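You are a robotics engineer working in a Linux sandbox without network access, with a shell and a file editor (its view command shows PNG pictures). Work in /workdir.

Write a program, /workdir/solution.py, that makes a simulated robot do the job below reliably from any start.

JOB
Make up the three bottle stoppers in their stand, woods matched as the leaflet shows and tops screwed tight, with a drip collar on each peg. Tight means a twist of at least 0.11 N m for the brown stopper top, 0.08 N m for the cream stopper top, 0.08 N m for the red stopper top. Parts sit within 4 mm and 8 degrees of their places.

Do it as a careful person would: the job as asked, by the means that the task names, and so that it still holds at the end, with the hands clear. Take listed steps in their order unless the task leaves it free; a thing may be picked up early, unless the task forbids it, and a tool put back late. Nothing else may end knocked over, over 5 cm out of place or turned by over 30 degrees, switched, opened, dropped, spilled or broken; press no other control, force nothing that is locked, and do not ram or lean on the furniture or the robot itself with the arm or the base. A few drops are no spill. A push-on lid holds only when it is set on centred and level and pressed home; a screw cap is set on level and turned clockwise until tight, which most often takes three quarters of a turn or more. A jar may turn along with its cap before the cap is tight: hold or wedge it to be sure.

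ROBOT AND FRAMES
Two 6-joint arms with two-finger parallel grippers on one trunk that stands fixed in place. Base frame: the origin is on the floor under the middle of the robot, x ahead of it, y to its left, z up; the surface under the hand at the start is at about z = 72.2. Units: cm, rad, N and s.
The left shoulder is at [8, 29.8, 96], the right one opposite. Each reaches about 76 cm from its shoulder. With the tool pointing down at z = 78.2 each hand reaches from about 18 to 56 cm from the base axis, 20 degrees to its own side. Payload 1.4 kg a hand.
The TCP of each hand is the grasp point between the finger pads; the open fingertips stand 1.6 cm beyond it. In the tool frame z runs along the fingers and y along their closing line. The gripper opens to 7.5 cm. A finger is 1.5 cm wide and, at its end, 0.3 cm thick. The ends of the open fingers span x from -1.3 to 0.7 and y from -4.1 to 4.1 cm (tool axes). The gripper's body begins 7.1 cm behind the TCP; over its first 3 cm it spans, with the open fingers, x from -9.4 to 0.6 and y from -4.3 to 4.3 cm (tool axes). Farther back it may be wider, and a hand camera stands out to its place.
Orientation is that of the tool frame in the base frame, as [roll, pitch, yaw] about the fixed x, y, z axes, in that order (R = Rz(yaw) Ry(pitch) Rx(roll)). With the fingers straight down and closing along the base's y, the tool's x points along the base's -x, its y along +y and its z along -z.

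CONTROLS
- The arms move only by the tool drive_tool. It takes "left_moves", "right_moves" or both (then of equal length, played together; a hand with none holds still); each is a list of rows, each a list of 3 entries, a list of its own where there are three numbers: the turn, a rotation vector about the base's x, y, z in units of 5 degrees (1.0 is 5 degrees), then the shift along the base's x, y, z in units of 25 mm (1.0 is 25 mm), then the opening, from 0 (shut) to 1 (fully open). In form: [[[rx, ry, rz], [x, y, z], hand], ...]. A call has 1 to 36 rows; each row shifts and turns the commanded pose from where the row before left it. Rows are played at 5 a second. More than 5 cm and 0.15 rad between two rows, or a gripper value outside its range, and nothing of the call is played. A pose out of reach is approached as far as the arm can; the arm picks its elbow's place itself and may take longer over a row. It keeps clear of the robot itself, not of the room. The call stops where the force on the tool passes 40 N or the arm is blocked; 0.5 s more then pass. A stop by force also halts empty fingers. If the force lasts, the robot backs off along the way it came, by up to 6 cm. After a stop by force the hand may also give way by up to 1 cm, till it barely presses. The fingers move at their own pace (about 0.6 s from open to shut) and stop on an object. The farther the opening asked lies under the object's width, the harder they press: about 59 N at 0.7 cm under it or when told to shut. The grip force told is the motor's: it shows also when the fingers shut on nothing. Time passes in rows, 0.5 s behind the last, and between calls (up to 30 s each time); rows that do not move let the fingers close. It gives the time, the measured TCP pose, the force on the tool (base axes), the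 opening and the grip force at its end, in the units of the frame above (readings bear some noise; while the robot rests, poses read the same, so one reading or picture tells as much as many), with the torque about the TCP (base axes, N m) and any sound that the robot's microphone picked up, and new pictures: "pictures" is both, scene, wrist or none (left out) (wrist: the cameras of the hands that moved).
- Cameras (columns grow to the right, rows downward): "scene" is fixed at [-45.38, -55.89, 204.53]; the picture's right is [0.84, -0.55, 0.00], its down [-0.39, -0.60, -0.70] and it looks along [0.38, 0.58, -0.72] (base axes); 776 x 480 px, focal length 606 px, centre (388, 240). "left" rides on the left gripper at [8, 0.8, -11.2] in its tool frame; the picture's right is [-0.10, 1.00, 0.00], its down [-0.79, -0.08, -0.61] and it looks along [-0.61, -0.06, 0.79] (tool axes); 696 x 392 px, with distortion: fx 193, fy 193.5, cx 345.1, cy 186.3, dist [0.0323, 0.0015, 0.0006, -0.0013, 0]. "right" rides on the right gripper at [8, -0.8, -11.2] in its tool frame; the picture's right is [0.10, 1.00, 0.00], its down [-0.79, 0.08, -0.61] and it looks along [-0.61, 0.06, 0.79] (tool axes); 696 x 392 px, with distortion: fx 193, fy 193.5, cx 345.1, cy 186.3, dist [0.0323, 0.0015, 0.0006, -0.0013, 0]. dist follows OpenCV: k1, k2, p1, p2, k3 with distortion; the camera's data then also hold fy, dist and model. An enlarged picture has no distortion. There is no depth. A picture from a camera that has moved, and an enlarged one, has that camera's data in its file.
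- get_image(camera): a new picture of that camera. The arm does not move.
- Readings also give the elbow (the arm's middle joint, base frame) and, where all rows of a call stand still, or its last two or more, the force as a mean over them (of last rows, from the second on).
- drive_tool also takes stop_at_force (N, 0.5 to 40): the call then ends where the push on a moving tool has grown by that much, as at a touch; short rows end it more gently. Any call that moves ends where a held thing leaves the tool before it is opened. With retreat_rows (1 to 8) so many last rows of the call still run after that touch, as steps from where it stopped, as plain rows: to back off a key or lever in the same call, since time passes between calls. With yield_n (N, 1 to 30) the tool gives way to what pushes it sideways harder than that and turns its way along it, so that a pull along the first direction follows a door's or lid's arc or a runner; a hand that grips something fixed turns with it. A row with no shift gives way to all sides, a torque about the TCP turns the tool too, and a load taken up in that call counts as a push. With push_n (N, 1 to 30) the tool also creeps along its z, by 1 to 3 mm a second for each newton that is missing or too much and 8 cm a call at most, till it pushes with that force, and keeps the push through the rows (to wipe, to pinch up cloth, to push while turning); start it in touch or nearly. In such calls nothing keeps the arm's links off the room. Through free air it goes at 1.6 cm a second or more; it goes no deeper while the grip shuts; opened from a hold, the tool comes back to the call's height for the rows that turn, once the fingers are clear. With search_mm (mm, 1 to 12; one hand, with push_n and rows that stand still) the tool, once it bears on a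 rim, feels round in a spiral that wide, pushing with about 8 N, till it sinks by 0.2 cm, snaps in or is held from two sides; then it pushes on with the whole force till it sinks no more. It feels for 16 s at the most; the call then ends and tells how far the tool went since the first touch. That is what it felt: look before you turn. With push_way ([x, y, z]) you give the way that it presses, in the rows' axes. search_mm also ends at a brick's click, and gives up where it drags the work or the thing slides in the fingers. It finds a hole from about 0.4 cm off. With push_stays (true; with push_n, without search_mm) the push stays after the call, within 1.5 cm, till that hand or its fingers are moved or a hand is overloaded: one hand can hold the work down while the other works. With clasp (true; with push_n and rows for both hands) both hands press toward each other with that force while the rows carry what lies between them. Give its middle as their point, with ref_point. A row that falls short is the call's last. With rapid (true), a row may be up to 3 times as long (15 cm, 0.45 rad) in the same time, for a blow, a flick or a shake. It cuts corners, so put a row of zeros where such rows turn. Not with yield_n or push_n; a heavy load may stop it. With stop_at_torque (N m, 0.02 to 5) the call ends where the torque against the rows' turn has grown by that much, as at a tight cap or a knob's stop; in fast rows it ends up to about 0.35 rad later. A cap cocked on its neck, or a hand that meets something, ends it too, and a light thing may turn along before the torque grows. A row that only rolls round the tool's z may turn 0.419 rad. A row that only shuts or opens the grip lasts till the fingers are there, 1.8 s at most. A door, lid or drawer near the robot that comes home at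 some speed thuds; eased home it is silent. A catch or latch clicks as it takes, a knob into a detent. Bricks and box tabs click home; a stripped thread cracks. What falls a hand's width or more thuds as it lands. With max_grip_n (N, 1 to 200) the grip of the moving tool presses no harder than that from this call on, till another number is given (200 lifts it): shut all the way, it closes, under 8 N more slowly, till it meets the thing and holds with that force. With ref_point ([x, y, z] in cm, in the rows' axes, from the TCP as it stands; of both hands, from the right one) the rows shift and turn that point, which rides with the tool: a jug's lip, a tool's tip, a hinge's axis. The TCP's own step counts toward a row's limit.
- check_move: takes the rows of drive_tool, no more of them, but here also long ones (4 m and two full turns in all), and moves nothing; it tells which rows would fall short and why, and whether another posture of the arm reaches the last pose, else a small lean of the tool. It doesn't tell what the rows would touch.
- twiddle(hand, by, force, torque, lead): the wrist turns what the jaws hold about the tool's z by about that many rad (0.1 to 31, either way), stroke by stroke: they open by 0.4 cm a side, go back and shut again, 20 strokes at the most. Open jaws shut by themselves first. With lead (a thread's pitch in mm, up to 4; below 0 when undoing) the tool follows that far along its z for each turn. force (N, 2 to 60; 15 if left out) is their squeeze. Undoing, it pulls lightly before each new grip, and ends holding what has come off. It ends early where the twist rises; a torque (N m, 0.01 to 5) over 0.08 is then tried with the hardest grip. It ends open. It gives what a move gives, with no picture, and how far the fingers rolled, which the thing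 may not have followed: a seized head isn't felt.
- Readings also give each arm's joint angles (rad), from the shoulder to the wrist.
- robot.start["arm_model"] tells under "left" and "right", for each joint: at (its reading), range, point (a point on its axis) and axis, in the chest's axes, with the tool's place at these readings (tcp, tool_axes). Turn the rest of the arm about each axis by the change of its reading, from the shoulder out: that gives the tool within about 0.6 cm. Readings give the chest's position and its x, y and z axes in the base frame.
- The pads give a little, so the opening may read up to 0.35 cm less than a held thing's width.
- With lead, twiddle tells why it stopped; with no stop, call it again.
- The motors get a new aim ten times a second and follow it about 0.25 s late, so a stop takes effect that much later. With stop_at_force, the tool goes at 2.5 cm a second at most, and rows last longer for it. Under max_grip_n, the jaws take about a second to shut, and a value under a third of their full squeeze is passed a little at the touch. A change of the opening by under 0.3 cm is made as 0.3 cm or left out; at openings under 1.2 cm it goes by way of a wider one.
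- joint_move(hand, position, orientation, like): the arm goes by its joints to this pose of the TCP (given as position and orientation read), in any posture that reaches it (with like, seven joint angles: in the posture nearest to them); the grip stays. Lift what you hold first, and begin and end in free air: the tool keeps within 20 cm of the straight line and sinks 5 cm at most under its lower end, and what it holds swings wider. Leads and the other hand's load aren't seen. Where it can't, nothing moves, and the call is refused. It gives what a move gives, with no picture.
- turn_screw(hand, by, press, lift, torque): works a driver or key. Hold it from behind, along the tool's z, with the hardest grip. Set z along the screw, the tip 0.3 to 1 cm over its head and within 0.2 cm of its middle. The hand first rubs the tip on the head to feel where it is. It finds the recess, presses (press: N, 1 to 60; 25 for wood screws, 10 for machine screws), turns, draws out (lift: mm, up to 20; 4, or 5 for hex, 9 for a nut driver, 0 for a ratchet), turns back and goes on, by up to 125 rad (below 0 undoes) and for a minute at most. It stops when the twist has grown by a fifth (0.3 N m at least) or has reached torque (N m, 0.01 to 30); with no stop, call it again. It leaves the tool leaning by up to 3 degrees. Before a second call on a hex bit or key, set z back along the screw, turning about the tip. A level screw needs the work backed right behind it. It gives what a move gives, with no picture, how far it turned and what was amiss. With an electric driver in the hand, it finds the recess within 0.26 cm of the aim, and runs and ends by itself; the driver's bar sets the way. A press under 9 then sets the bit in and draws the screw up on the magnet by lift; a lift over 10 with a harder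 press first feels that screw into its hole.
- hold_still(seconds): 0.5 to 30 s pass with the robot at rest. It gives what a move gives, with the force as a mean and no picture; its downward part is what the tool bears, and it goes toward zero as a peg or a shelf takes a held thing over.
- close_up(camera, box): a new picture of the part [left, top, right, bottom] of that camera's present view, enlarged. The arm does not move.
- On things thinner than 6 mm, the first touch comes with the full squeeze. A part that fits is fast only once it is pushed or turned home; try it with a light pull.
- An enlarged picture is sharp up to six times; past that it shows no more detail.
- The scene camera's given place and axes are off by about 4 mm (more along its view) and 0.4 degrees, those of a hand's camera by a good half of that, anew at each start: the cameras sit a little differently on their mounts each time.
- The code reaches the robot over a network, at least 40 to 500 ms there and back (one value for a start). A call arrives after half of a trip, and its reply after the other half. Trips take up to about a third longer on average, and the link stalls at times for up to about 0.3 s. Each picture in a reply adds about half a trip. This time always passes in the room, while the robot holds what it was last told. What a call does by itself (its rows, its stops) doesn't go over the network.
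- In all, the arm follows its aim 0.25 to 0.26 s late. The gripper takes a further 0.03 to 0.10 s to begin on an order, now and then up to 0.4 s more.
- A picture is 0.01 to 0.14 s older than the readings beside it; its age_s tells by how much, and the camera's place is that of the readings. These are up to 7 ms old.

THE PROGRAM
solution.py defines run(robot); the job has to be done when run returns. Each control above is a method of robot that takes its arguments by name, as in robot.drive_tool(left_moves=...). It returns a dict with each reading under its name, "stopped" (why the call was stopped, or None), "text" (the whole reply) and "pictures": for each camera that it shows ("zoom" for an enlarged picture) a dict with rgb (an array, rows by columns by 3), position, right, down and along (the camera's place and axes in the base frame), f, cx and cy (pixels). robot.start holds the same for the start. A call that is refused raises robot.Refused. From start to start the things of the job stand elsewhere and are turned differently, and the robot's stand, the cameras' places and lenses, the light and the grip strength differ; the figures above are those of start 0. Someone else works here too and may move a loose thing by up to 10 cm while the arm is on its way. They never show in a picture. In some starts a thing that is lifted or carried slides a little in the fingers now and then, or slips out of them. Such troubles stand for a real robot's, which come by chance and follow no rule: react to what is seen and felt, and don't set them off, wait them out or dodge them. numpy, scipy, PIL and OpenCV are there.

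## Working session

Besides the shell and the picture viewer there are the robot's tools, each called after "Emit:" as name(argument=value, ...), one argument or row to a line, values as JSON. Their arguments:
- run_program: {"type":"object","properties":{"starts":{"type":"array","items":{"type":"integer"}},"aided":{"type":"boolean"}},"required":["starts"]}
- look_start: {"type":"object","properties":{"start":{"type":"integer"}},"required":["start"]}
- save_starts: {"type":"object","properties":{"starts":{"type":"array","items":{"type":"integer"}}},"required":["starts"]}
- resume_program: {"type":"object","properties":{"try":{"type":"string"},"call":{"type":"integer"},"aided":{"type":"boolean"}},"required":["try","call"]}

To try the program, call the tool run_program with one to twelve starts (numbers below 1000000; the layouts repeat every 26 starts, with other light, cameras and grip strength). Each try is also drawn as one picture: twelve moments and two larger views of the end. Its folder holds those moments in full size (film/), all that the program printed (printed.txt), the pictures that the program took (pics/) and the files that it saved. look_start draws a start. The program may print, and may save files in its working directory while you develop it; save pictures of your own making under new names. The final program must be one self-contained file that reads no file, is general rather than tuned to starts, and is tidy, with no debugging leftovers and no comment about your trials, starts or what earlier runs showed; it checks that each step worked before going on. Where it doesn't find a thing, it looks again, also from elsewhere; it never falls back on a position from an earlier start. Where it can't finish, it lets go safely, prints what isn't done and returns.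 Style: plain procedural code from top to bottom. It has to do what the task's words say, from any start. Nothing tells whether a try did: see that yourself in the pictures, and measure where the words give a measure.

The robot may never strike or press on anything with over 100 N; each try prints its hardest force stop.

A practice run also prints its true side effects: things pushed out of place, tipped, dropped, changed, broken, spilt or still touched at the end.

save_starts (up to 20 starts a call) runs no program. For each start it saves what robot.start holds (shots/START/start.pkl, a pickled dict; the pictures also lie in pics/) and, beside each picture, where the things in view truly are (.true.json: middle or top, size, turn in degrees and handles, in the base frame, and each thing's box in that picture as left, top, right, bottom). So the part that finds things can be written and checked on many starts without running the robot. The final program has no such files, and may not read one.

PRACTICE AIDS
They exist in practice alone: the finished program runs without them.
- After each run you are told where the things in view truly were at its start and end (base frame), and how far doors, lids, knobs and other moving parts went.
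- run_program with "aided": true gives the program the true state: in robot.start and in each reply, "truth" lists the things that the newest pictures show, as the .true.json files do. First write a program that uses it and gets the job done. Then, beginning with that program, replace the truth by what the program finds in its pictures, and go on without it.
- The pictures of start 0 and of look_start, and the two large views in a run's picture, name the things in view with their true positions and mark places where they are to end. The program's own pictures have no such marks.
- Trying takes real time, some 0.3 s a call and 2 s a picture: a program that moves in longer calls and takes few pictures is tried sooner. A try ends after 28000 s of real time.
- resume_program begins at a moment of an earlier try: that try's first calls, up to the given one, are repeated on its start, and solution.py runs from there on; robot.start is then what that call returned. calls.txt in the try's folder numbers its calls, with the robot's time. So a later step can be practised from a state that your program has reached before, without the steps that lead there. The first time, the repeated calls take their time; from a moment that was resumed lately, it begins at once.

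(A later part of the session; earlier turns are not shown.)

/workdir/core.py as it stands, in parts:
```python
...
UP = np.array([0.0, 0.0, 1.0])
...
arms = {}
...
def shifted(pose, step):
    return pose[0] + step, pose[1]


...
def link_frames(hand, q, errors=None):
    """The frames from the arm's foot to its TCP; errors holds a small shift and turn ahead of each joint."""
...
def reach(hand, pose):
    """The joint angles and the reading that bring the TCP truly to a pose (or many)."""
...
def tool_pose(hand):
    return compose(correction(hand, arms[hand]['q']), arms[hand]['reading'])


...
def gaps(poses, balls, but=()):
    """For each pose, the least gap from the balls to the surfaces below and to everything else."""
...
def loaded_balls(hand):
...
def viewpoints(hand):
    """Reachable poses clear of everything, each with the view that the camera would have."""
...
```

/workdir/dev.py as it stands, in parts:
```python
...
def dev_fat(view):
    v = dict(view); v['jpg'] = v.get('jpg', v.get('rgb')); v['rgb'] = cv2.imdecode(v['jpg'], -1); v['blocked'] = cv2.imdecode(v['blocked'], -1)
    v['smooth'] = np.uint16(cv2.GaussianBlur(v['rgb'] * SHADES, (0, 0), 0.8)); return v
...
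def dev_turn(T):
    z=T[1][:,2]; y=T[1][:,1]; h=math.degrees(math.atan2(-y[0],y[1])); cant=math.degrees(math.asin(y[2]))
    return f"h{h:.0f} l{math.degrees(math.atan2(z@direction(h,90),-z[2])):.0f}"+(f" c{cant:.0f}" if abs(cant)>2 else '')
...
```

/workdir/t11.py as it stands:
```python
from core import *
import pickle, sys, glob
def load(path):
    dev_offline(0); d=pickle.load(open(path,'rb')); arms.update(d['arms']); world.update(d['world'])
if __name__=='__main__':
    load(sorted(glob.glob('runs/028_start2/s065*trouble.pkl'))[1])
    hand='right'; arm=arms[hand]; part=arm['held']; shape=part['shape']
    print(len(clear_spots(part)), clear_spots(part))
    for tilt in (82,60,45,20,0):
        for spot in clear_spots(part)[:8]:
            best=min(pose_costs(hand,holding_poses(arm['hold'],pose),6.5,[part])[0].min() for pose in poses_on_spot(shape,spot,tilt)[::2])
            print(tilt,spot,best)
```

View /workdir/v/m.png

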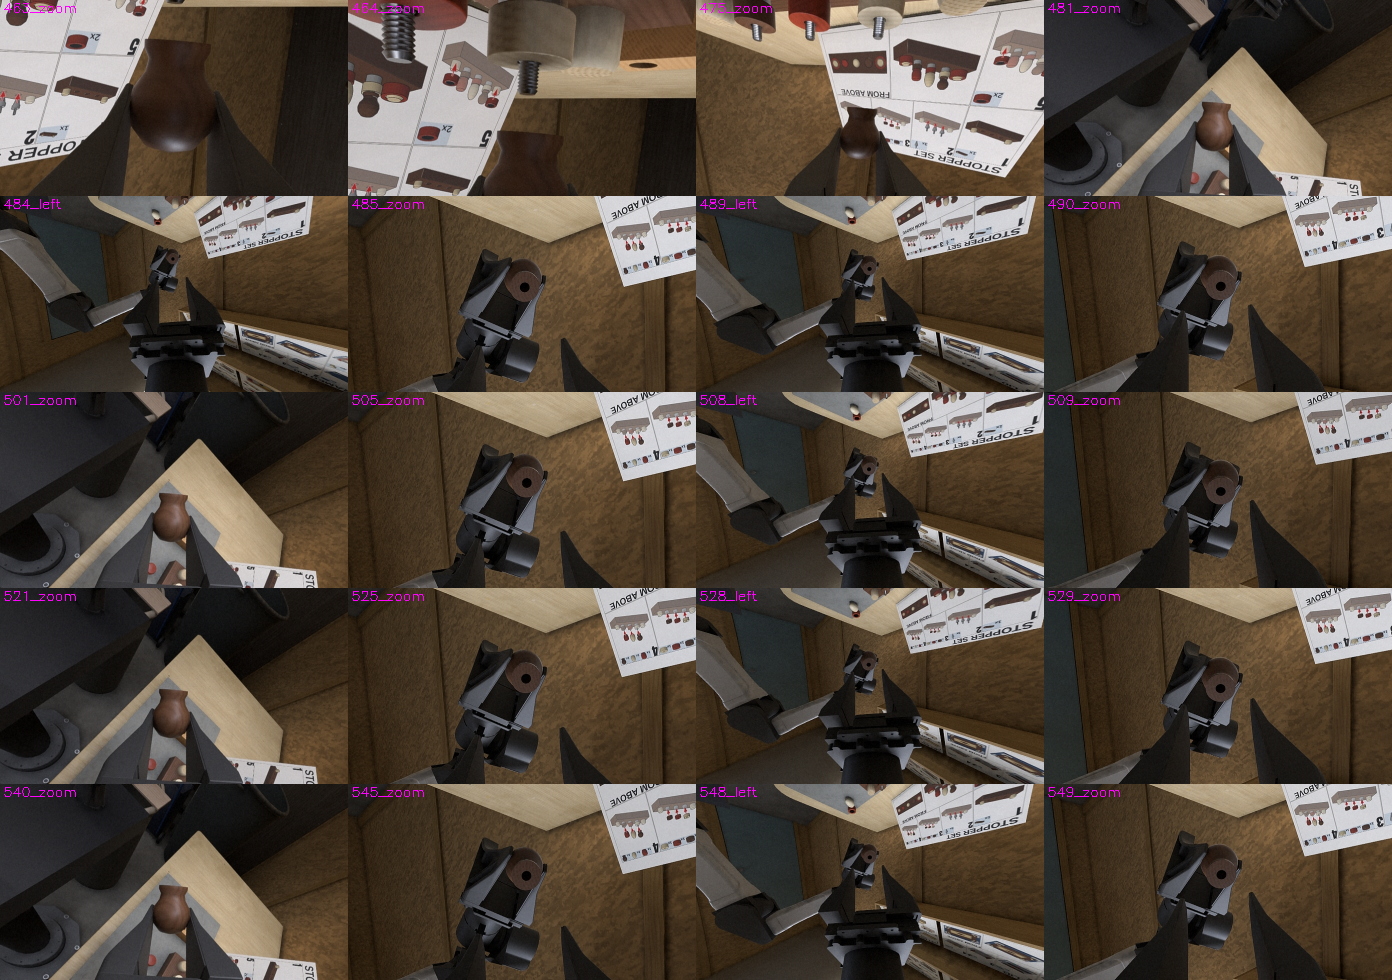

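```bash
cd /workdir && grep -h "LIFTED?" runs/04[0-9]_*/log.txt runs/05[0-9]_*/log.txt 2>/dev/null | sed 's/.*LIFTED? *//' | awk -F']' '{print $1}' | tr -d '[' | awk '{printf "%.2f %.2f | %.2f %.2f | d %.2f\n",$1,$2,$3,$4,$1+$2-$3-$4}' | sort -k8 -n > /tmp/l.txt; wc -l /tmp/l.txt; head -50 /tmp/l.txt; echo; sort -k2 -n /tmp/l.txt | head -30; cat src/e_looking.py | sed -n 1,118p
```

```text
156 /tmp/l.txt
0.37 0.71 | 0.26 0.12 | d 0.70
0.49 0.67 | 0.25 0.19 | d 0.72
0.56 0.62 | 0.27 0.17 | d 0.74
0.44 0.70 | 0.24 0.15 | d 0.75
0.39 0.75 | 0.26 0.11 | d 0.77
0.38 0.66 | 0.17 0.08 | d 0.79
0.53 0.72 | 0.27 0.19 | d 0.79
0.39 0.64 | 0.14 0.09 | d 0.80
0.53 0.73 | 0.25 0.21 | d 0.80
0.50 0.72 | 0.22 0.19 | d 0.81
0.55 0.66 | 0.23 0.17 | d 0.81
0.45 0.79 | 0.28 0.14 | d 0.82
0.52 0.74 | 0.20 0.23 | d 0.83
0.54 0.64 | 0.25 0.10 | d 0.83
0.55 0.74 | 0.28 0.18 | d 0.83
0.59 0.66 | 0.23 0.19 | d 0.83
0.59 0.73 | 0.33 0.16 | d 0.83
0.50 0.79 | 0.21 0.24 | d 0.84
0.51 0.64 | 0.12 0.19 | d 0.84
0.54 0.70 | 0.24 0.16 | d 0.84
0.54 0.75 | 0.22 0.23 | d 0.84
0.40 0.85 | 0.27 0.13 | d 0.85
0.53 0.75 | 0.23 0.20 | d 0.85
0.53 0.76 | 0.23 0.21 | d 0.85
0.56 0.71 | 0.30 0.12 | d 0.85
0.38 0.69 | 0.10 0.11 | d 0.86
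0.44 0.79 | 0.20 0.17 | d 0.86
0.52 0.70 | 0.23 0.13 | d 0.86
0.53 0.71 | 0.23 0.15 | d 0.86
0.57 0.81 | 0.31 0.21 | d 0.86
0.31 0.79 | 0.14 0.09 | d 0.87
0.45 0.77 | 0.20 0.15 | d 0.87
0.56 0.70 | 0.23 0.16 | d 0.87
0.57 0.66 | 0.18 0.18 | d 0.87
0.57 0.77 | 0.27 0.20 | d 0.87
0.54 0.83 | 0.23 0.26 | d 0.88
0.50 0.79 | 0.28 0.12 | d 0.89
0.54 0.84 | 0.24 0.25 | d 0.89
0.57 0.71 | 0.23 0.16 | d 0.89
0.58 0.69 | 0.15 0.23 | d 0.89
0.54 0.66 | 0.22 0.08 | d 0.90
0.57 0.76 | 0.25 0.18 | d 0.90
0.61 0.79 | 0.30 0.20 | d 0.90
0.49 0.83 | 0.22 0.19 | d 0.91
0.53 0.77 | 0.26 0.13 | d 0.91
0.55 0.72 | 0.17 0.19 | d 0.91
0.56 0.79 | 0.21 0.23 | d 0.91
0.68 0.66 | 0.31 0.12 | d 0.91
0.48 0.83 | 0.22 0.17 | d 0.92
0.57 0.77 | 0.23 0.19 | d 0.92

0.65 0.58 | 0.20 0.10 | d 0.93
0.63 0.60 | 0.14 0.09 | d 1.00
0.56 0.62 | 0.27 0.17 | d 0.74
0.74 0.62 | 0.15 0.15 | d 1.06
0.60 0.63 | 0.23 0.08 | d 0.92
0.65 0.63 | 0.12 0.12 | d 1.04
0.39 0.64 | 0.14 0.09 | d 0.80
0.51 0.64 | 0.12 0.19 | d 0.84
0.54 0.64 | 0.25 0.10 | d 0.83
0.38 0.66 | 0.17 0.08 | d 0.79
0.54 0.66 | 0.22 0.08 | d 0.90
0.55 0.66 | 0.23 0.17 | d 0.81
0.57 0.66 | 0.18 0.18 | d 0.87
0.59 0.66 | 0.23 0.19 | d 0.83
0.68 0.66 | 0.31 0.12 | d 0.91
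0.49 0.67 | 0.25 0.19 | d 0.72
0.61 0.67 | 0.19 0.13 | d 0.96
0.58 0.68 | 0.15 0.13 | d 0.98
0.67 0.68 | 0.25 0.09 | d 1.01
0.38 0.69 | 0.10 0.11 | d 0.86
0.58 0.69 | 0.15 0.23 | d 0.89
0.63 0.69 | 0.18 0.12 | d 1.02
0.44 0.70 | 0.24 0.15 | d 0.75
0.52 0.70 | 0.23 0.13 | d 0.86
0.54 0.70 | 0.24 0.16 | d 0.84
0.56 0.70 | 0.23 0.16 | d 0.87
0.58 0.70 | 0.07 0.13 | d 1.08
0.65 0.70 | 0.25 0.13 | d 0.97
0.37 0.71 | 0.26 0.12 | d 0.70
0.53 0.71 | 0.23 0.15 | d 0.86
# ---------------------------------------------------------------- looking round

# Poses for the left arm, mirrored for the right: x, y, z, heading and lean; all but ROUND in the base frame.
PARKED = (22, 48, 97, 35, 0)
FIRST_LOOKS = [(33, 17, 97, -15, 8), (30, 8, 97, -30, 5), (36, 26, 97, -25, 15), (28, 22, 101, 10, 10),
               (36, 6, 99, -50, 15)]
ROUND = [(-12, 28, 19, -5, -8), (-3, 35, 18, -35, 0), (4, 27, 18, -10, 5), (3, 16, 18, 35, 10), (4, 5, 19, -25, 10),
         (-7, 6, 20, -70, 0), (-9, 18, 20, 55, 0)]
# Searches for the stand: how far it may have gone in x, y and turn, and how much the pictures are blurred for that.
NUDGED = (2, 2, 0.15), 1.5
MOVED = (11, 11, 0.6), 2.5


def mirrored(hand, x, y, z, heading, lean):
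    return np.array([x, y * SIDE[hand], z], float), tool_axes(heading * SIDE[hand], lean)


def swing_to(hand, q):
    """Goes straight by the joints, high above everything."""
    drive(hand, list(zip(*link_frames(hand, joint_path(arms[hand]['q'], q)[1:])[-1])))


def park(hand):
    q = solve_joints(hand, mirrored(hand, *PARKED))
    if np.abs(q - arms[hand]['q']).max() > 0.1:
        (travel_to_joints if arms[hand]['sightings'] else swing_to)(hand, q)


def things_in_view():
    return known_things() + [(arm['held']['shape'], compose(tool_pose(hand), arm['hold']))
                             for hand, arm in arms.items() if arm['held'] is not None]


def carried(place, stand):
    """Where a thing at this pose gets to when the stand is moved."""
    on_it = (np.abs(in_stand_axes(place[0])) < (1, 12, 9)).all()
    return compose(stand, compose(inverse(world['stand']), place)) if on_it else place


def stand_outline(pose, view):
    """The points and tangents of the edges that the stand and its pegs would show at a pose."""
    origin = view['eye'][0]
    things = [(shape, carried(place, pose)) for shape, place in things_in_view()]
    edges = visible_edges(view, placed_edges(STAND_EDGES, pose))[:, :6]
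    edges = edges[~hidden_by(things, edges[:, :3], origin)]
    for peg in things[:len(PEGS)]:
        points, tangents, shown = outline(*peg, origin)
        shown &= in_sight(view, points) & ~hidden_by(things[len(PEGS):], points, origin)
        edges = np.vstack([edges, np.c_[points, tangents][shown][::2]])
    return edges[:, :3], edges[:, 3:]


def search_stand(views, around, spread, blur):
    """The pose within a spread of x, y and turn in which the stand lays its edges on the strongest gradients."""
    outlines = [stand_outline(around, view) for view in views]
    ends = [(np.array([[points], [points + 0.02 * tangents]]) - around[0]) @ around[1] for points, tangents in outlines]
    tensors = [gradients(view, blur) for view in views]

    def poses(trials):
        return compose(around, (trials * (1, 1, 0), about_z(trials[..., 2])))

    def score(trials):
        places, axes = poses(trials)
        met = []
        for view, local, tensor in zip(views, ends, tensors):
            pixels, ahead = project(view, places[:, None] + local @ np.swapaxes(axes, 1, 2))
            normals = unit(ahead - pixels)[..., ::-1] * (1, -1)
            met.append((edge_likeness(sample(tensor, pixels), normals) - 0.25) * in_frame(view, pixels))
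        return np.hstack(met).mean(1) - 0.02 * np.linalg.norm(trials * (1, 1, 10), axis=1) / spread[0]

    return poses(search_on_table(score, np.zeros(3), np.array(spread))[0])


def fit_stand(views, searches):
    """The stand's pose, if the pictures show it at its old place or where one search after another leads."""
    start, doubt = world['stand'], pose_doubt((0.2, 0.2, 0.08), (0.003, 0.003, 0.02))
    for search in [None] + searches:
        start = search_stand(views, start, *search) if search else start
        pose, share, count = fit_edges(stand_outline, start, views, doubt, (0.4, 0.3, 0.2, 0.15, 0.15))
        dev_log('  follow', search, share, count, difference(world['stand'], pose) * [1, 1, 1, 57, 57, 57]) if search or share < 0.55 or len(views) > 1 else None  #dev
        if share > 0.55 and count >= 40:
            return pose
    return None


def stand_shift(view, pose):
    """How far the stand's edges in the picture are from their old places, on average, if it stands at a pose."""
    shown = stand_outline(pose, view)[0]
    return np.linalg.norm(in_stand_axes(shown) - (shown - pose[0]) @ pose[1], axis=1).mean()


def note_stand(pose):
    """Takes the stand to be at a new pose on the board, with all that is in it."""
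    new = pose[0] * (1, 1, 0), about_z(math.atan2(pose[1][1, 0], pose[1][0, 0]))
    dev_log('STAND', new[0], math.degrees(math.atan2(new[1][1, 0], new[1][0, 0])), dev_stand())  #dev
    for part in world['parts']:
        if part['pose'] is not None:
            part['pose'] = carried(part['pose'], new)
    world['stand'] = new


def follow_stand(view):
    """The stand is loose: a small shift that a picture shows against the board is noted."""
    old = world['stand']
    if len(stand_outline(old, view)[0]) < 45 or np.linalg.norm(view['eye'][0] - old[0]) > 32:
        return
    pose = fit_stand([view], [NUDGED])
    if pose is None or stand_shift(view, pose) < 0.45:
        return
    by_board = dict(view)
    track(by_board, BOARD_EDGES, (8, 5, 3, 2), view['eye'], pose_doubt(0.3, 0.012))
    if stand_shift(by_board, compose(by_board['eye'], compose(inverse(view['eye']), pose))) >= 0.45:
        note_stand(pose)


def look(hand):
    view = photograph(hand)
    if len(arms[hand]['sightings']) > len(ROUND):
```

```bash
cd /workdir && export OMP_NUM_THREADS=1 && python build.py && cat dev.py | head -120
```

```text
import pickle as _pickle, time as _time, os as _os
np.set_printoptions(precision=2, suppress=True, linewidth=220)
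_dev = dict(n=0, time=0, truth=None, t0=_time.time(), quiet=False, offline=False)
def dev_log(*a):
    s = ' '.join(str(np.round(x, 2)) if isinstance(x, (float, np.floating)) else str(x) for x in a)
    if _dev['offline']:
        if not _dev['quiet']: print(s)
        return
    with open('log.txt', 'a') as f: f.write(f"[{_dev['n']} {_dev['time']:.0f}s] {s}\n")
def dev_call(control, arguments, reply):
    _dev['n'] += 1
    _dev['time'] = reply.get('time', _dev['time'])
    if reply.get('truth'): _dev['truth'] = reply['truth']
    extra = [l for l in reply['text'].split('\n') if not l.startswith(('time', 'left', 'right', 'chest', 'pictures', 'truth', 'stops so far')) and 'times; it has' not in l and not l.startswith('taken') and l.strip()]
    if control == 'drive_tool':
        for h in arms:
            if h + '_moves' in arguments:
                F = np.array(reply.get(h + '_ft_force', [0, 0, 0]))
                if np.linalg.norm(F) > 26 or reply['stopped']: dev_log('  force', h, F, 'q', arms[h]['q'], 'w', arms[h]['width'])
    if reply['stopped'] or extra: dev_log('  call', control, {k: v for k, v in arguments.items() if 'moves' not in k and k != 'pictures'}, 'STOPPED' if reply['stopped'] else '', '|'.join(extra)[:300])
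def dev_slim(view):
    return {k: (cv2.imencode('.png', v)[1] if k == 'blocked' else v) for k, v in view.items() if k not in ('smooth', 'gradients', 'rgb')}
def dev_fat(view):
    v = dict(view); v['jpg'] = v.get('jpg', v.get('rgb')); v['rgb'] = cv2.imdecode(v['jpg'], -1); v['blocked'] = cv2.imdecode(v['blocked'], -1)
    v['smooth'] = np.uint16(cv2.GaussianBlur(v['rgb'] * SHADES, (0, 0), 0.8)); return v
def dev_save(name, obj):
    _pickle.dump(obj, open(name + '.pkl', 'wb'))

class _Offline:
    class Refused(Exception): pass
    def __init__(self, start): self.start = start
def dev_offline(start=0):
    _dev['offline'] = True
    begin(_Offline(_pickle.load(open(f'/workdir/shots/{start}/start.pkl', 'rb'))))
def dev_truth(hand=None, show=True):
    """truth in the board frame"""
    out = []
    for t in _dev['truth'] or []:
        if 'board' in t['name']: _dev['board'] = np.array(t['centre'][:2] + [73.4])
    for t in _dev['truth'] or []:
        out.append(dict(t, c=np.array(t['centre']) - _dev['board']))
    return out
def dev_near(point, radius=6):
    return '; '.join(f"{t['name'].split()[0]} {t['name'].split()[-1]} {t['c']} y{t['yaw']:.0f} t{t['tilt']}" for t in dev_truth() if np.linalg.norm((t['c'] - point)[:2]) < radius and 'board' not in t['name'] or 'stand' in t['name'])
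def dev_state(name):
    import resource; dev_log('  rss', resource.getrusage(resource.RUSAGE_SELF).ru_maxrss // 1024, 'cpu', int(_time.process_time()))
    A = {h: dict(a, **({'sample view': dev_slim(a['sample view'])} if 'sample view' in a else {})) for h, a in arms.items()}
    dev_save('s%04d_%s' % (_dev['n'], name.replace(' ', '_')), dict(arms=A, world={k: v for k, v in world.items() if k not in ('robot', 'vote')}, n=_dev['n'], board=_dev.get('board')))
def dev_resume(robot, path):
    d = _pickle.load(open(path, 'rb'))
    begin(robot); arms.update(d['arms']); world.update(d.get('world', {})); _dev['n'] = d.get('n', 0); _dev['board'] = d.get('board')
    for a in arms.values():
        if 'sample view' in a: a['sample view'] = dev_fat(a['sample view'])
    old = {h: arms[h]['reading'] for h in arms}
    take_readings(robot.start)
    for h in arms:
        off = difference(old[h], arms[h]['reading'])
        if np.abs(off).max() > 0.3: arms[h]['aim'] = arms[h]['reading']; dev_log('resume differs', h, off)
    return d

def dev_survey(path):
    """load a survey offline"""
    d = _pickle.load(open(path, 'rb')); dev_offline(0); arms.update(d['arms'])
    views = [dev_fat(v) for v in d['views'] + d.get('more', [])]; _dev['spots'] = d.get('spots')
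    for v in views:
        half = v['width']/2
        for side in (-1, 1):
            c = [(x, side*(half+out), z) for x, z, th in ((0.9, 1.8, 0.5), (-0.7, 1.8, 0.5), (0.9, -4.5, 2.6), (0.9, -6.0, 2.6), (-9.4, -4.2, 1.0)) for out in (-0.05, th)]
            e = compose(inverse(v['reading']), v['given'])
            cv2.fillConvexPoly(v['blocked'], cv2.convexHull(np.round(project(v, np.array(c), e)).astype(np.int32)), 255)
    _dev['truth'] = d['truth']
    return views
def dev_draw(items, views, name='m', size=200, cols=8):
    """items: (shape, pose, label); one row of crops for each"""
    rows = []
    for shape, pose, label in items:
        c = middle(shape, pose); crops = []
        good = [v for v in views if in_picture(v, c[None])[0]]
        good.sort(key=lambda v: np.linalg.norm(v['eye'][0]-c)/v['focal'][0])
        for v in good[:cols]:
            px = project(v, c); rad = (length(shape)/2+1.6)*np.abs(project(v, c+0.1*np.eye(3))-px).max()/0.1
            k = size/2/rad; M = np.array([[k, 0, size/2-k*px[0]], [0, k, size/2-k*px[1]]])
            im = cv2.warpAffine(v['rgb'], M, (size, size), flags=cv2.INTER_CUBIC)
            P, T, s = outline(shape, pose, v['eye'][0]); s &= in_sight(v, P)
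            for p in project(v, P[s]): cv2.circle(im, tuple(np.round((M@np.r_[p, 1])*16).astype(int)), 10 if size < 300 else 16, (0, 255, 0), -1, cv2.LINE_AA, 4)
            crops.append(im)
        crops += [np.zeros((size, size, 3), np.uint8)]*(cols-len(crops))
        row = np.hstack(crops); cv2.putText(row, label, (2, 12), 0, 0.42, (0, 255, 255)); rows.append(row)
    cv2.imwrite(f'/workdir/v/{name}.png', np.vstack(rows)[..., ::-1])

def dev_turn(T):
    z=T[1][:,2]; y=T[1][:,1]; h=math.degrees(math.atan2(-y[0],y[1])); cant=math.degrees(math.asin(y[2]))
    return f"h{h:.0f} l{math.degrees(math.atan2(z@direction(h,90),-z[2])):.0f}"+(f" c{cant:.0f}" if abs(cant)>2 else '')
def dev_miss(part, pose):
    """estimate minus truth"""
    if not _dev['truth']: return ''
    shape = part['shape']
    if kind(shape) == 'stopper': shape = 'cone'
    try: T = [t for t in dev_truth() if t['name'].split()[-1] == kind(shape)]
    except Exception: return 'no board'
    if not T: return 'no truth'
    c = middle(shape, pose); t = min(T, key=lambda t: np.linalg.norm(t['c'] - c))
    return f"err {c - t['c']} tilt {angle_between(pose[1][:, 2], UP):.1f}/{t['tilt']}"
def dev_peek(hand):
    return ''
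def dev_shot(name, view, items, stand=None):
    if _dev['offline']: return
    im = cv2.imdecode(view['jpg'], -1); pts = []
    for shape, pose in items:
        P, T, s = outline(shape, pose, view['eye'][0]); pts.append(P[s])
    if stand is not None: pts.append(stand_outline(stand, view)[0])
    for P in pts:
        for p in project(view, P): cv2.circle(im, tuple(np.round(p*16).astype(int).tolist()), 18, (0, 255, 0), -1, cv2.LINE_AA, 4)
    cv2.putText(im, f"{_dev['n']} {name}", (4, 22), 0, 0.8, (255, 255, 0), 2)
    cv2.imwrite(f"z{_dev['n']:04d}_{name}.jpg", im[..., ::-1])
def dev_hook(*a): pass

def dev_stand():
    try: return [f"true {t['c'][:2]} {t['yaw']}" for t in dev_truth() if t['name'].endswith('stand')]
    except Exception: return ''
```

Emit:
run_program(
  starts=[197],
)

```text
start 197: the program ran to its end; ended at 1772 s after 1179 calls; force stops 1, the hardest at 40 N; side effects: sp top2 is still touched; picture: runs/056_start197/film.png
truly, at the start (base frame, cm): steel stopper cone middle [34.0, 34.5, 77.3], turned 107.0 degrees; cream spacer ring middle [42.5, 32.9, 74.2], turned -116.0 degrees; steel stopper cone middle [64.1, 33.7, 76.1], turned 15.0 degrees; red spacer ring middle [35.7, 29.6, 74.2], turned -2.0 degrees; steel stopper cone middle [60.8, 24.0, 77.3], turned 34.0 degrees; brown spacer ring middle [38.8, 42.2, 74.2], turned -170.0 degrees; wide drip collar middle [31.6, -19.3, 74.4], turned -70.0 degrees; wide drip collar middle [60.9, -28.3, 74.4], turned -173.0 degrees; brown stopper top middle [37.6, -7.9, 75.1], turned 173.0 degrees; cream stopper top middle [55.3, -21.9, 75.1], turned 173.0 degrees; red stopper top middle [44.7, 10.8, 75.2], turned -109.0 degrees; stopper parts board middle [47.5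, 4.0, 74.8], turned -90.0 degrees; walnut stopper stand middle [53.5, 4.0, 76.7], turned -90.0 degrees
truly, at the end (base frame, cm): steel stopper cone middle [53.5, 4.1, 77.7], turned 56.0 degrees; cream spacer ring middle [53.6, 9.8, 79.8], turned 52.0 degrees; steel stopper cone middle [53.5, 9.8, 77.7], turned 56.0 degrees; red spacer ring middle [53.5, 4.0, 79.8], turned 5.0 degrees; steel stopper cone middle [53.5, -1.7, 77.7], turned 11.0 degrees; brown spacer ring middle [53.5, -1.8, 79.8], turned 41.0 degrees; wide drip collar middle [53.5, -6.8, 78.6], turned -61.0 degrees; wide drip collar middle [53.5, 14.9, 78.6], turned 116.0 degrees; brown stopper top middle [53.5, 9.8, 82.8], turned 169.0 degrees; cream stopper top middle [53.5, 4.1, 83.0], turned 105.0 degrees; red stopper top middle [53.5, -1.7, 82.4], turned -122.0 degrees; walnut stopper stand middle [53.5, 4.1, 76.7], turned -90.0 degrees; stopper parts board middle [47.5, 4.0, 74.8], turned -90.0 degrees; stopper set leaflet middle [80.4, 13.0, 85.5], turned -80.0 degrees
Trying again: the right arm was stopped: stopped in row 6 (right hand): the force on the tool passed its limit at 40 N (the readings are from after the stop); the commanded pose is now the measured one.
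Trying again: a pose is out of reach.
Trying again: a pose is out of reach.
Trying again: a pose is out of reach.
Trying again: a pose is out of reach.
Trying again: a pose is out of reach.
Trying again: a pose is out of reach.
Trying again: a pose is out of reach.
Trying again: a pose is out of reach.
Trying again: a pose is out of reach.
Trying again: a pose is out of reach.
Trying again: a pose is out of reach.
Trying again: a pose is out of reach.
Trying again: a pose is out of reach.
Trying again: a pose is out of reach.
Trying again: a pose is out of reach.
Trying again: a pose is out of reach.
Trying again: a pose is out of reach.
Trying again: a pose is out of reach.
Trying again: a pose is out of reach.
Trying again: a pose is out of reach.
Trying again: a pose is out of reach.
Trying again: a pose is out of reach.
Trying again: a pose is out of reach.
Trying again: a pose is out of reach.
Trying again: a pose is out of reach.
Trying again: a pose is out of reach.
Trying again: a pose is out of reach.
Trying again: a pose is out of reach.
Trying again: a pose is out of reach.
Trying again: a pose is out of reach.
Trying again: a pose is out of reach.
Trying again: a pose is out of reach.
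Trying again: a pose is out of reach.
Trying again: a pose is out of reach.
The hands are not clear yet: a pose is out of reach.
The hands are not clear yet: a pose is out of reach.
The hands are not clear yet: a pose is out of reach.
All three stoppers are made up and tight, and both collars are on their pegs.
```

```bash
cd /workdir; cp final55.py solution.py; d=runs/056_start197; grep -n "LIFTED" $d/log.txt; grep -v "steer\|out of reach\|rss" $d/log.txt | tail -45 | cut -c1-250; ls $d/*.pkl | tail -8; tail -5 $d/calls.txt
```

```text
330:[432 604s] LIFTED? [0.49 0.64 0.15 0.27] 
417:[579 858s] LIFTED? [0.6  0.86 0.28 0.13] 
525:[745 1103s] LIFTED? [0.62 0.85 0.17 0.13] 
[1100 1648s] SEATED? tight cream stopper middle [np.float64(0.72), np.float64(0.73), np.float64(0.68), np.float64(0.19), np.float64(0.14)] 227 [ 0.01 -0.05  0.04] 0.64 
[1103 1663s]   drift [ 0.14  0.17  0.12  0.04 -0.16  0.02] q3 0.67
[1105 1664s] sight right True 0.28 110 0.64 [-0.19 -0.07 -0.12  0.1   0.32  0.02] 5.1
[1109 1669s]   follow None 0.17 121 [ 0.1  -0.13  0.08  0.    0.03 -0.6 ]
[1109 1669s]   follow ((2, 2, 0.15), 1.5) 0.79 122 [ 0.71  0.42  0.16  0.   -0.   -0.07]
[1109 1669s] sight right False 0.28 39 0.13 [-0.11 -0.08  0.02  0.19  0.42 -0.59] 7.97
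[1113 1676s] sight right True 0.28 87 0.63 [-0.01 -0.03 -0.12 -0.05  0.19  0.08] 1.53
[1115 1676s] SEATED? red collar right [np.float64(0.51), np.float64(0.5), np.float64(0.5), np.float64(0.5), np.float64(0.21)] 371 [0.15 0.12 0.06] 0.77 
[1115 1676s] SEATED? tight red stopper right [np.float64(0.55), np.float64(0.54), np.float64(0.46), np.float64(0.18), np.float64(0.15)] 322 [0.5  0.1  0.13] 1.24 
[1115 1676s] STEP 2 right tight red stopper
[1115 1676s] PLAN tight red stopper right 0.23 h39 l30 opening 4.86 stations 0
[1118 1686s] sight right True 0.27 243 0.67 [ 0.1  -0.01  0.07 -0.04  0.11 -0.14] 1.35
[1119 1686s] confirm tight red stopper [np.float64(0.54)] 118 moved [-0.39  0.08 -0.3 ] 
[1123 1693s] gripped 3.3 of 3.36 waist [ 0.16 -0.    0.73]
[1126 1696s] sight right True 0.27 265 0.7 [ 0.05  0.03  0.01 -0.05  0.19  0.06] 0.71
[1127 1696s] hold tight red stopper 0.46 194 slid [-0.01 -0.15 -0.08] [ 1.86  0.41 -1.07]  ray [ 0.46  0.41 -0.79]
[1127 1696s] seating 0.21 detour 20.01
[1130 1700s] sight right True 0.27 269 0.72 [ 0.01  0.1   0.02 -0.08  0.17  0.13] 1.36
[1131 1700s] hold tight red stopper 0.48 194 slid [ 0.01  0.01 -0.02] [ 0.09 -0.05 -0.06]  ray [ 0.46  0.43 -0.78]
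[1131 1700s]   stand 0.67 122 [ 0.07 -0.07 -0.01 -0.04  0.04 -0.25]
[1132 1700s]   entry 0.6 61 [-0.02  0.08  0.05] nominal [0.03 0.01 0.05]
[1135 1704s] sight right True 0.27 269 0.72 [ 0.01  0.1   0.02 -0.08  0.18  0.12] 1.33
[1136 1704s] hold tight red stopper 0.48 194 slid [-0.01  0.01  0.  ] [-0.04 -0.21  0.01]  ray [ 0.46  0.44 -0.77]
[1136 1704s]   stand 0.67 119 [ 0.08 -0.06 -0.01 -0.02  0.02 -0.24]
[1137 1704s]   entry 0.6 61 [-0.02  0.05  0.05] nominal [ 0.04 -0.01  0.04]
[1139 1708s] peck 0 from [-0.24  0.02  0.32]
[1140 1710s]    at [ 0.11  0.07 -0.56]
[1141 1711s]   home [ 0.15 -0.06 -3.38] 0.42
[1142 1712s]   home [ 0.11  0.04 -3.89] -0.09
[1146 1716s] sight right True 0.27 243 0.66 [ 0.03  0.06  0.05 -0.06  0.11 -0.03] 0.75
[1147 1716s] SEATED? tight red stopper right [np.float64(0.53), np.float64(0.54), np.float64(0.14), np.float64(0.17), np.float64(0.22)] 130 [ 0.06  0.05 -0.07] 0.49 
[1151 1728s] sight left True 0.27 200 0.69 [ 0.08 -0.05  0.07 -0.03  0.17 -0.06] 1.34
[1154 1732s] sight left True 0.28 266 0.77 [ 0.01  0.02  0.01 -0.04 -0.01  0.04] 0.09
[1157 1738s] sight left True 0.27 221 0.83 [0.05 0.03 0.01 0.08 0.15 0.02] 0.57
[1157 1738s]   follow None 0.82 418 [-0.   -0.03 -0.07 -0.04 -0.    0.07]
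[1160 1741s] sight left True 0.27 216 0.82 [ 0.05 -0.01  0.01  0.03  0.14  0.  ] 0.45
[1165 1747s] sight left True 0.27 205 0.68 [ 0.08  0.05  0.06 -0.04  0.16  0.1 ] 1.25
[1170 1754s] sight left True 0.28 147 0.77 [ 0.09 -0.01 -0.07  0.09  0.14  0.02] 1.09
[1173 1754s] SEATED? red collar left [np.float64(0.62), np.float64(0.62), np.float64(0.49), np.float64(0.28), np.float64(0.32)] 369 [-0.02 -0.09  0.04] 0.16 
[1173 1754s] SEATED? tight brown stopper left [np.float64(0.62), np.float64(0.61), np.float64(0.19), np.float64(0.21), np.float64(0.2)] 266 [0.04 0.01 0.  ] 0.71 
[1173 1754s] SEATED? tight cream stopper middle [np.float64(0.73), np.float64(0.73), np.float64(0.73), np.float64(0.2), np.float64(0.16)] 218 [-0.03 -0.03  0.01] 0.41 
[1177 1768s] sight right True 0.28 107 0.68 [-0.19 -0.11 -0.17  0.13  0.15 -0.07] 5.55
[1179 1772s]   force right [-7.3 -6.4 -3.4] q [0.65 1.17 0.48 1.14 1.84 0.61] w 4.3
[1179 1772s]   call drive_tool {} STOPPED stopped in row 6 (right hand): the force on the tool passed its limit at 40 N (the readings are from after the stop); the commanded pose is now the measured one
[1179 1772s] TROUBLE the right arm was stopped: stopped in row 6 (right hand): the force on the tool passed its limit at 40 N (the readings are from after the stop); the commanded pose is now the measured one
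runs/056_start197/s1011_stand.pkl
runs/056_start197/s1042_found.pkl
runs/056_start197/s1074_tight_red_stopper.pkl
runs/056_start197/s1084_stand.pkl
runs/056_start197/s1115_found.pkl
runs/056_start197/s1147_tight_red_stopper.pkl
runs/056_start197/s1157_stand.pkl
runs/056_start197/s1179_trouble.pkl
1175 1767.3 s drive_tool
1176 1768.5 s hold_still
1177 1768.8 s get_image
1178 1769.4 s close_up
1179 1772.0 s drive_tool
```

View /workdir/runs/056_start197/film.png

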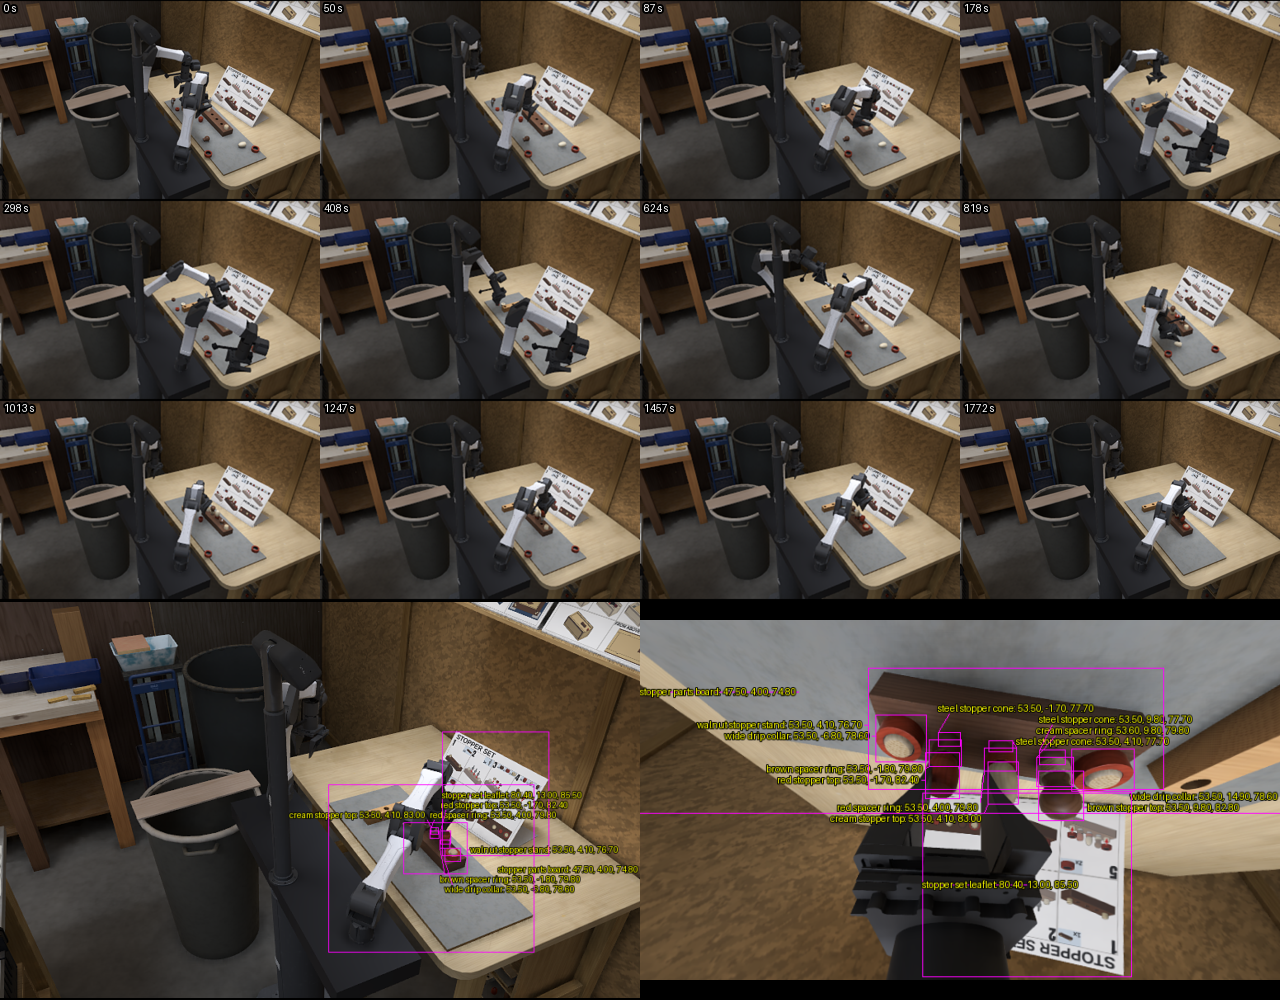

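```bash
cd /workdir && export OMP_NUM_THREADS=1; d=runs/056_start197; awk -F'[][ ]' '$2>=1000 && $2<=1100' $d/log.txt | grep -v "steer\|rss\|hold\|peck\| at \|home\|entry\|  stand" | sed 's/np.float64//g' | cut -c1-200; grep "route" $d/log.txt | cut -c1-200; sed -n 116,122p src/e_looking.py; sed -n 172,260p src/e_looking.py
```

```text
[1000 1505s] sight right False 0.27 188 0.52 [ 0.19  0.01  0.13 -0.16  0.19  0.28] 5.39
[1001 1505s] SEATED? tight red stopper right [(0.5), (0.5), (0.19), (0.22), (0.2)] 130 [-0.06 -0.01 -0.05] 0.84 
[1005 1517s] sight left False 0.27 144 0.48 [ 0.03 -0.05 -0.01 -0.02 -0.01 -0.02] 0.26
[1008 1521s] sight left False 0.28 200 0.58 [ 0.05 -0.06 -0.1   0.16  0.11  0.24] 2.21
[1011 1526s] sight left True 0.27 162 0.61 [ 0.42 -0.01  0.11  0.07 -0.06 -0.25] 13.38
[1011 1526s]   follow None 0.82 421 [-0.26  0.01 -0.06 -0.03 -0.02  0.44]
[1011 1526s] STAND [ 6.09  0.01 -0.  ] 0.04 []
[1014 1530s] sight left True 0.27 219 0.83 [ 0.07 -0.02  0.03  0.07  0.16  0.03] 0.81
[1019 1535s] sight left True 0.28 143 0.63 [ 0.03  0.03  0.01 -0.12  0.11  0.09] 0.53
[1024 1543s] sight left True 0.28 140 0.76 [ 0.1  -0.02 -0.06  0.05  0.15  0.  ] 1.19
[1027 1543s] SEATED? red collar left [(0.67), (0.67), (0.66), (0.29), (0.32)] 370 [ 0.   -0.08  0.04] 0.39 
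[1027 1543s] SEATED? tight brown stopper left [(0.64), (0.64), (0.21), (0.18), (0.2)] 262 [ 0.03 -0.02  0.01] 0.55 
[1027 1543s] SEATED? tight cream stopper middle [(0.74), (0.72), (0.59), (0.2), (0.14)] 223 [ 0.01 -0.05  0.03] 0.66 
[1030 1557s]   drift [ 0.26  0.1   0.29  0.08 -0.25  0.  ] q3 0.62
[1032 1559s] sight right True 0.28 114 0.69 [-0.19 -0.1  -0.22  0.01  0.35 -0.01] 7.59
[1036 1563s]   follow None 0.28 119 [ 0.39  0.22  0.09  0.01 -0.05 -0.39]
[1036 1563s]   follow ((2, 2, 0.15), 1.5) 0.77 123 [ 0.54  0.24  0.06 -0.02  0.01 -0.15]
[1036 1563s] sight right False 0.28 179 0.59 [-0.37 -0.14 -0.08 -0.06  0.34  0.1 ] 12.33
[1040 1570s] sight right True 0.28 90 0.65 [-0.03 -0.03 -0.14 -0.04  0.27  0.09] 2.47
[1042 1570s] SEATED? red collar right [(0.36), (0.35), (0.53), (0.47), (0.25)] 369 [0.32 0.17 0.11] 1.23 
[1042 1570s] SEATED? tight red stopper right [(0.47), (0.46), (0.46), (0.18), (0.16)] 334 [ 0.58 -0.04  0.03] 1.2 
[1042 1570s] STEP 2 right tight red stopper
[1042 1570s] PLAN tight red stopper right 0.22 h35 l30 opening 4.89 stations 0
[1045 1580s] sight right True 0.27 245 0.7 [ 0.1  -0.02  0.05 -0.04  0.2  -0.12] 1.58
[1046 1580s] confirm tight red stopper [(0.53)] 124 moved [-0.43  0.12 -0.17] 
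[1050 1586s] gripped 3.3 of 3.39 waist [ 0.08 -0.06  0.61]
[1053 1589s] sight right True 0.27 268 0.74 [ 0.1   0.07  0.   -0.05  0.2   0.16] 1.88
[1054 1589s] seating 0.22 detour 20.0
[1057 1593s] sight right True 0.27 254 0.71 [ 0.06  0.03  0.   -0.04  0.23  0.05] 0.95
[1062 1598s] sight right True 0.27 252 0.72 [ 0.09  0.02  0.06 -0.05  0.16  0.02] 1.15
[1073 1610s] sight right True 0.27 237 0.68 [ 0.08 -0.    0.04 -0.03  0.19 -0.02] 1.02
[1074 1610s] SEATED? tight red stopper right [(0.53), (0.57), (0.21), (0.11), (0.21)] 130 [ 0.11  0.11 -0.09] 0.81 
[1078 1622s] sight left True 0.27 205 0.7 [ 0.09 -0.11  0.08 -0.02  0.22 -0.06] 2.44
[1081 1626s] sight left True 0.28 266 0.78 [ 0.    0.04  0.03 -0.07  0.03  0.1 ] 0.37
[1084 1632s] sight left True 0.27 217 0.82 [ 0.03 -0.02 -0.01  0.06  0.2   0.03] 0.65
[1084 1632s]   follow None 0.81 421 [ 0.    0.02 -0.06 -0.   -0.    0.03]
[1087 1635s] sight left True 0.27 212 0.8 [ 0.04 -0.03 -0.    0.06  0.19  0.03] 0.65
[1092 1640s] sight left True 0.28 145 0.65 [ 0.03  0.03 -0.01 -0.15  0.08  0.12] 0.62
[1097 1648s] sight left True 0.28 146 0.77 [ 0.08 -0.02 -0.06  0.03  0.13 -0.03] 0.87
[1100 1648s] SEATED? red collar left [(0.65), (0.66), (0.66), (0.32), (0.32)] 371 [ 0.   -0.08  0.04] 0.29 
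[1100 1648s] SEATED? tight brown stopper left [(0.63), (0.63), (0.21), (0.21), (0.21)] 261 [0.05 0.01 0.03] 0.63 
[1100 1648s] SEATED? tight cream stopper middle [(0.72), (0.73), (0.68), (0.19), (0.14)] 227 [ 0.01 -0.05  0.04] 0.64 
def look(hand):
    view = photograph(hand)
    if len(arms[hand]['sightings']) > len(ROUND):
        follow_stand(view)
    view['sighted'] = sight(view)
    return view

    seen, views = np.zeros(len(spots)), []
    for _ in range(3 * times):
        gains = worth * (seen < times)
        ways = np.array([np.abs(q - arms[hand]['q']).max() for _, q, _ in choices])
        best = (gains.sum(1) / (1 + 0.15 * ways)).argmax()
        if gains[best].max() < 0.15:
            break
        travel(hand, choices[best][0])
        views.append(look(hand))
        wide, zooms = views[-1], []
        for i in np.nonzero(gains[best] > 0.15)[0]:
            if closely and not any(in_picture(zoom, corners[i]).all() for zoom in zooms):
                zooms.append(close_up(wide, spots[i] + UP, 5.0))
            seen[i] += 1
            worth[:, i] *= np.minimum(1, np.linalg.norm(backs[:, i] - backs[best, i], axis=1) / 0.55)
        views += zooms
    return views


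def find_stand(hand):
    """Looks down on the stand from several sides and finds it, wherever it has been moved."""
    views = inspect(hand, [on_stand(y, STAND[1][2])[0] for y in PEGS.values()], closely=False)
    dev_save('f%04d' % _dev['n'], dict(views=[dev_slim(v) for v in views])); dev_state('stand')  #dev
    pose = fit_stand(views, [MOVED, NUDGED, MOVED]) if views else None
    if pose is None:
        raise Trouble('the stand has not been found')
    if max(stand_shift(view, pose) for view in views) > 0.3:
        note_stand(pose)


def nearer_hand(point, hands=tuple(SIDE)):
    return min(hands, key=lambda hand: np.linalg.norm((shoulder(hand) - point)[:2]))


def take_stock(hand, views):
    """Looks closer at what the wide pictures show, beginning with this hand, till the lost parts are found."""
    visited = []
    for _ in range(5):
        if not lost_parts():
            break
        spots = busy_spots([view for view in views if not view['enlarged']], known_things())
        fresh = [all(np.linalg.norm(spot - other) > 1.5 for other in visited) for spot in spots]
        recognise(views, [spot for spot, new in zip(spots[:len(lost_parts()) + 1], fresh) if not new])
        spots = list(itertools.compress(spots, fresh))[:len(lost_parts()) + 2]
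        visited += spots
        for looker in (hand, OTHER[hand]):
            mine = [spot for spot in spots if nearer_hand(spot) == looker]
            if mine and lost_parts():
                views = views + inspect(looker, mine)
                recognise(views, mine)
                hand = looker


def survey():
    """Ties both arms to the board and finds the leaflet and the parts."""
    views = []
    for hand in SIDE:
        first = not arms[hand]['sightings']
        if first and arms[OTHER[hand]]['sightings']:
            arms[hand].update(foot=arms[OTHER[hand]]['errors'][0],
                              foot_spread=np.array([1.5, 1.5, 0.7, 0.008, 0.008, 0.02]))
            calibrate(hand)
        own = look_round(hand)
        if first:
            measure_mount(hand, own)
        views += own
    world['surveys'] += 1
    find_leaflet(views)
    take_stock('right', views)
```

```bash
cd /workdir && export OMP_NUM_THREADS=1; python build.py >/dev/null; cp final55.py solution.py; cat > t61.py <<'E'
import core
from t11 import *
load('runs/056_start197/s1179_trouble.pkl')
a=arms['right']
print('q',a['q'],'tool',tool_pose('right')[0],dev_turn(tool_pose('right')),'reading',a['reading'][0],'aim',a['aim'][0], a['opening'],a['width'])
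print(gaps(tool_pose('right'),loaded_balls('right')))
for h in (0,1,2,2.5,3.85,5.5): print(h, reach('right',shifted(tool_pose('right'),h*UP))[0])
for s in a['sightings'][-8:]:
    q=s[0]; T=link_frames('right',q,a['errors'])[-1]; print(q,T[0],dev_turn(T))
print(a['errors'])
a['q']=a['sightings'][-1][0]; a['reading']=link_frames('right',a['q'])[-1]
a['sample view']=dev_fat(a['sample view'])
for pose,q,v in viewpoints('right'):
    if q[2]<0.8: print(pose[0],dev_turn(pose),q,reach('right',pose)[0])
E
python t61.py
```

```text
q [0.65 1.17 0.48 1.14 1.84 0.61] tool [ 4.7  -3.22 12.62] h-0 l22 c-5 reading [51.88  2.49 86.66] aim [51.88  2.49 86.66] 4.3 4.3
(np.float64(6.509636982615715), np.float64(-0.24507952600987068))
0 [0.65 1.17 0.48 1.14 1.84 0.61]
1 [0.65 1.23 0.32 1.24 1.84 0.61]
2 [nan nan nan nan nan nan]
2.5 [nan nan nan nan nan nan]
3.85 [nan nan nan nan nan nan]
5.5 [nan nan nan nan nan nan]
[0.3  0.99 0.67 1.31 1.66 0.83] [  5.58 -18.21  16.02] h-30 l8
[0.35 0.94 0.84 1.23 1.36 1.92] [ 5.98 -9.84 16.07] h-90 l-11
[ 0.54  0.77  1.12  0.64  1.48 -0.11] [ 6.06 -6.05 16.09] h39 l30
[ 0.55  0.79  1.16  0.61  1.48 -0.11] [ 5.51 -5.91 14.36] h39 l29
[ 0.53  0.78  1.13  0.64  1.45 -0.1 ] [ 5.76 -5.98 15.27] h39 l29
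[ 0.53  0.78  1.14  0.62  1.44 -0.1 ] [ 5.9  -5.93 15.14] h39 l30 c2
[ 0.53  0.78  1.16  0.58  1.44 -0.1 ] [ 6.25 -5.85 14.76] h39 l31 c2
[0.3  1.03 0.59 1.3  1.66 0.83] [  7.01 -17.69  16.15] h-30 l10
[[-45.2   -3.54 -74.14   0.01  -0.02  -0.01]
 [ -0.18  -0.02  -0.    -0.     0.02   0.  ]
 [  0.2   -0.02  -0.11  -0.    -0.     0.  ]
 [ -0.3   -0.02  -0.05  -0.     0.1    0.  ]
 [ -0.05  -0.02   0.01  -0.01   0.    -0.  ]
 [ -0.04   0.04   0.32  -0.    -0.     0.01]
 [ -0.02   0.03  -0.1    0.    -0.    -0.  ]]
[-10.   6.  16.] h-30 l28 [1.02 0.97 0.72 1.34 2.03 1.54] [1.01 1.02 0.62 1.39 2.03 1.54]
[-2.  6. 16.] h90 l28 [ 0.77  0.98  0.71  1.    1.2  -0.73] [ 0.77  1.05  0.59  1.06  1.2  -0.73]
[-2. -2. 16.] h-60 l8 [0.67 0.96 0.72 1.39 1.69 1.72] [0.66 1.01 0.63 1.43 1.68 1.72]
[ 6. -2. 16.] h-0 l28 [0.66 0.99 0.7  0.96 1.84 0.6 ] [0.65 1.06 0.57 1.02 1.83 0.6 ]
[  6. -18.  16.] h-30 l8 [0.31 0.95 0.74 1.26 1.66 0.83] [0.3  1.   0.65 1.31 1.66 0.83]
[  6. -18.  16.] h-0 l8 [0.32 0.98 0.7  1.25 1.6  0.32] [0.32 1.04 0.59 1.3  1.6  0.32]
[  6. -18.  16.] h30 l8 [ 0.34  0.98  0.69  1.24  1.53 -0.17] [ 0.34  1.04  0.58  1.3   1.53 -0.17]
[  6. -18.  16.] h60 l8 [ 0.36  0.96  0.73  1.26  1.47 -0.68] [ 0.36  1.01  0.63  1.3   1.46 -0.67]
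[  6. -18.  16.] h90 l8 [ 0.38  0.93  0.79  1.29  1.43 -1.19] [ 0.38  0.97  0.71  1.32  1.42 -1.19]
```

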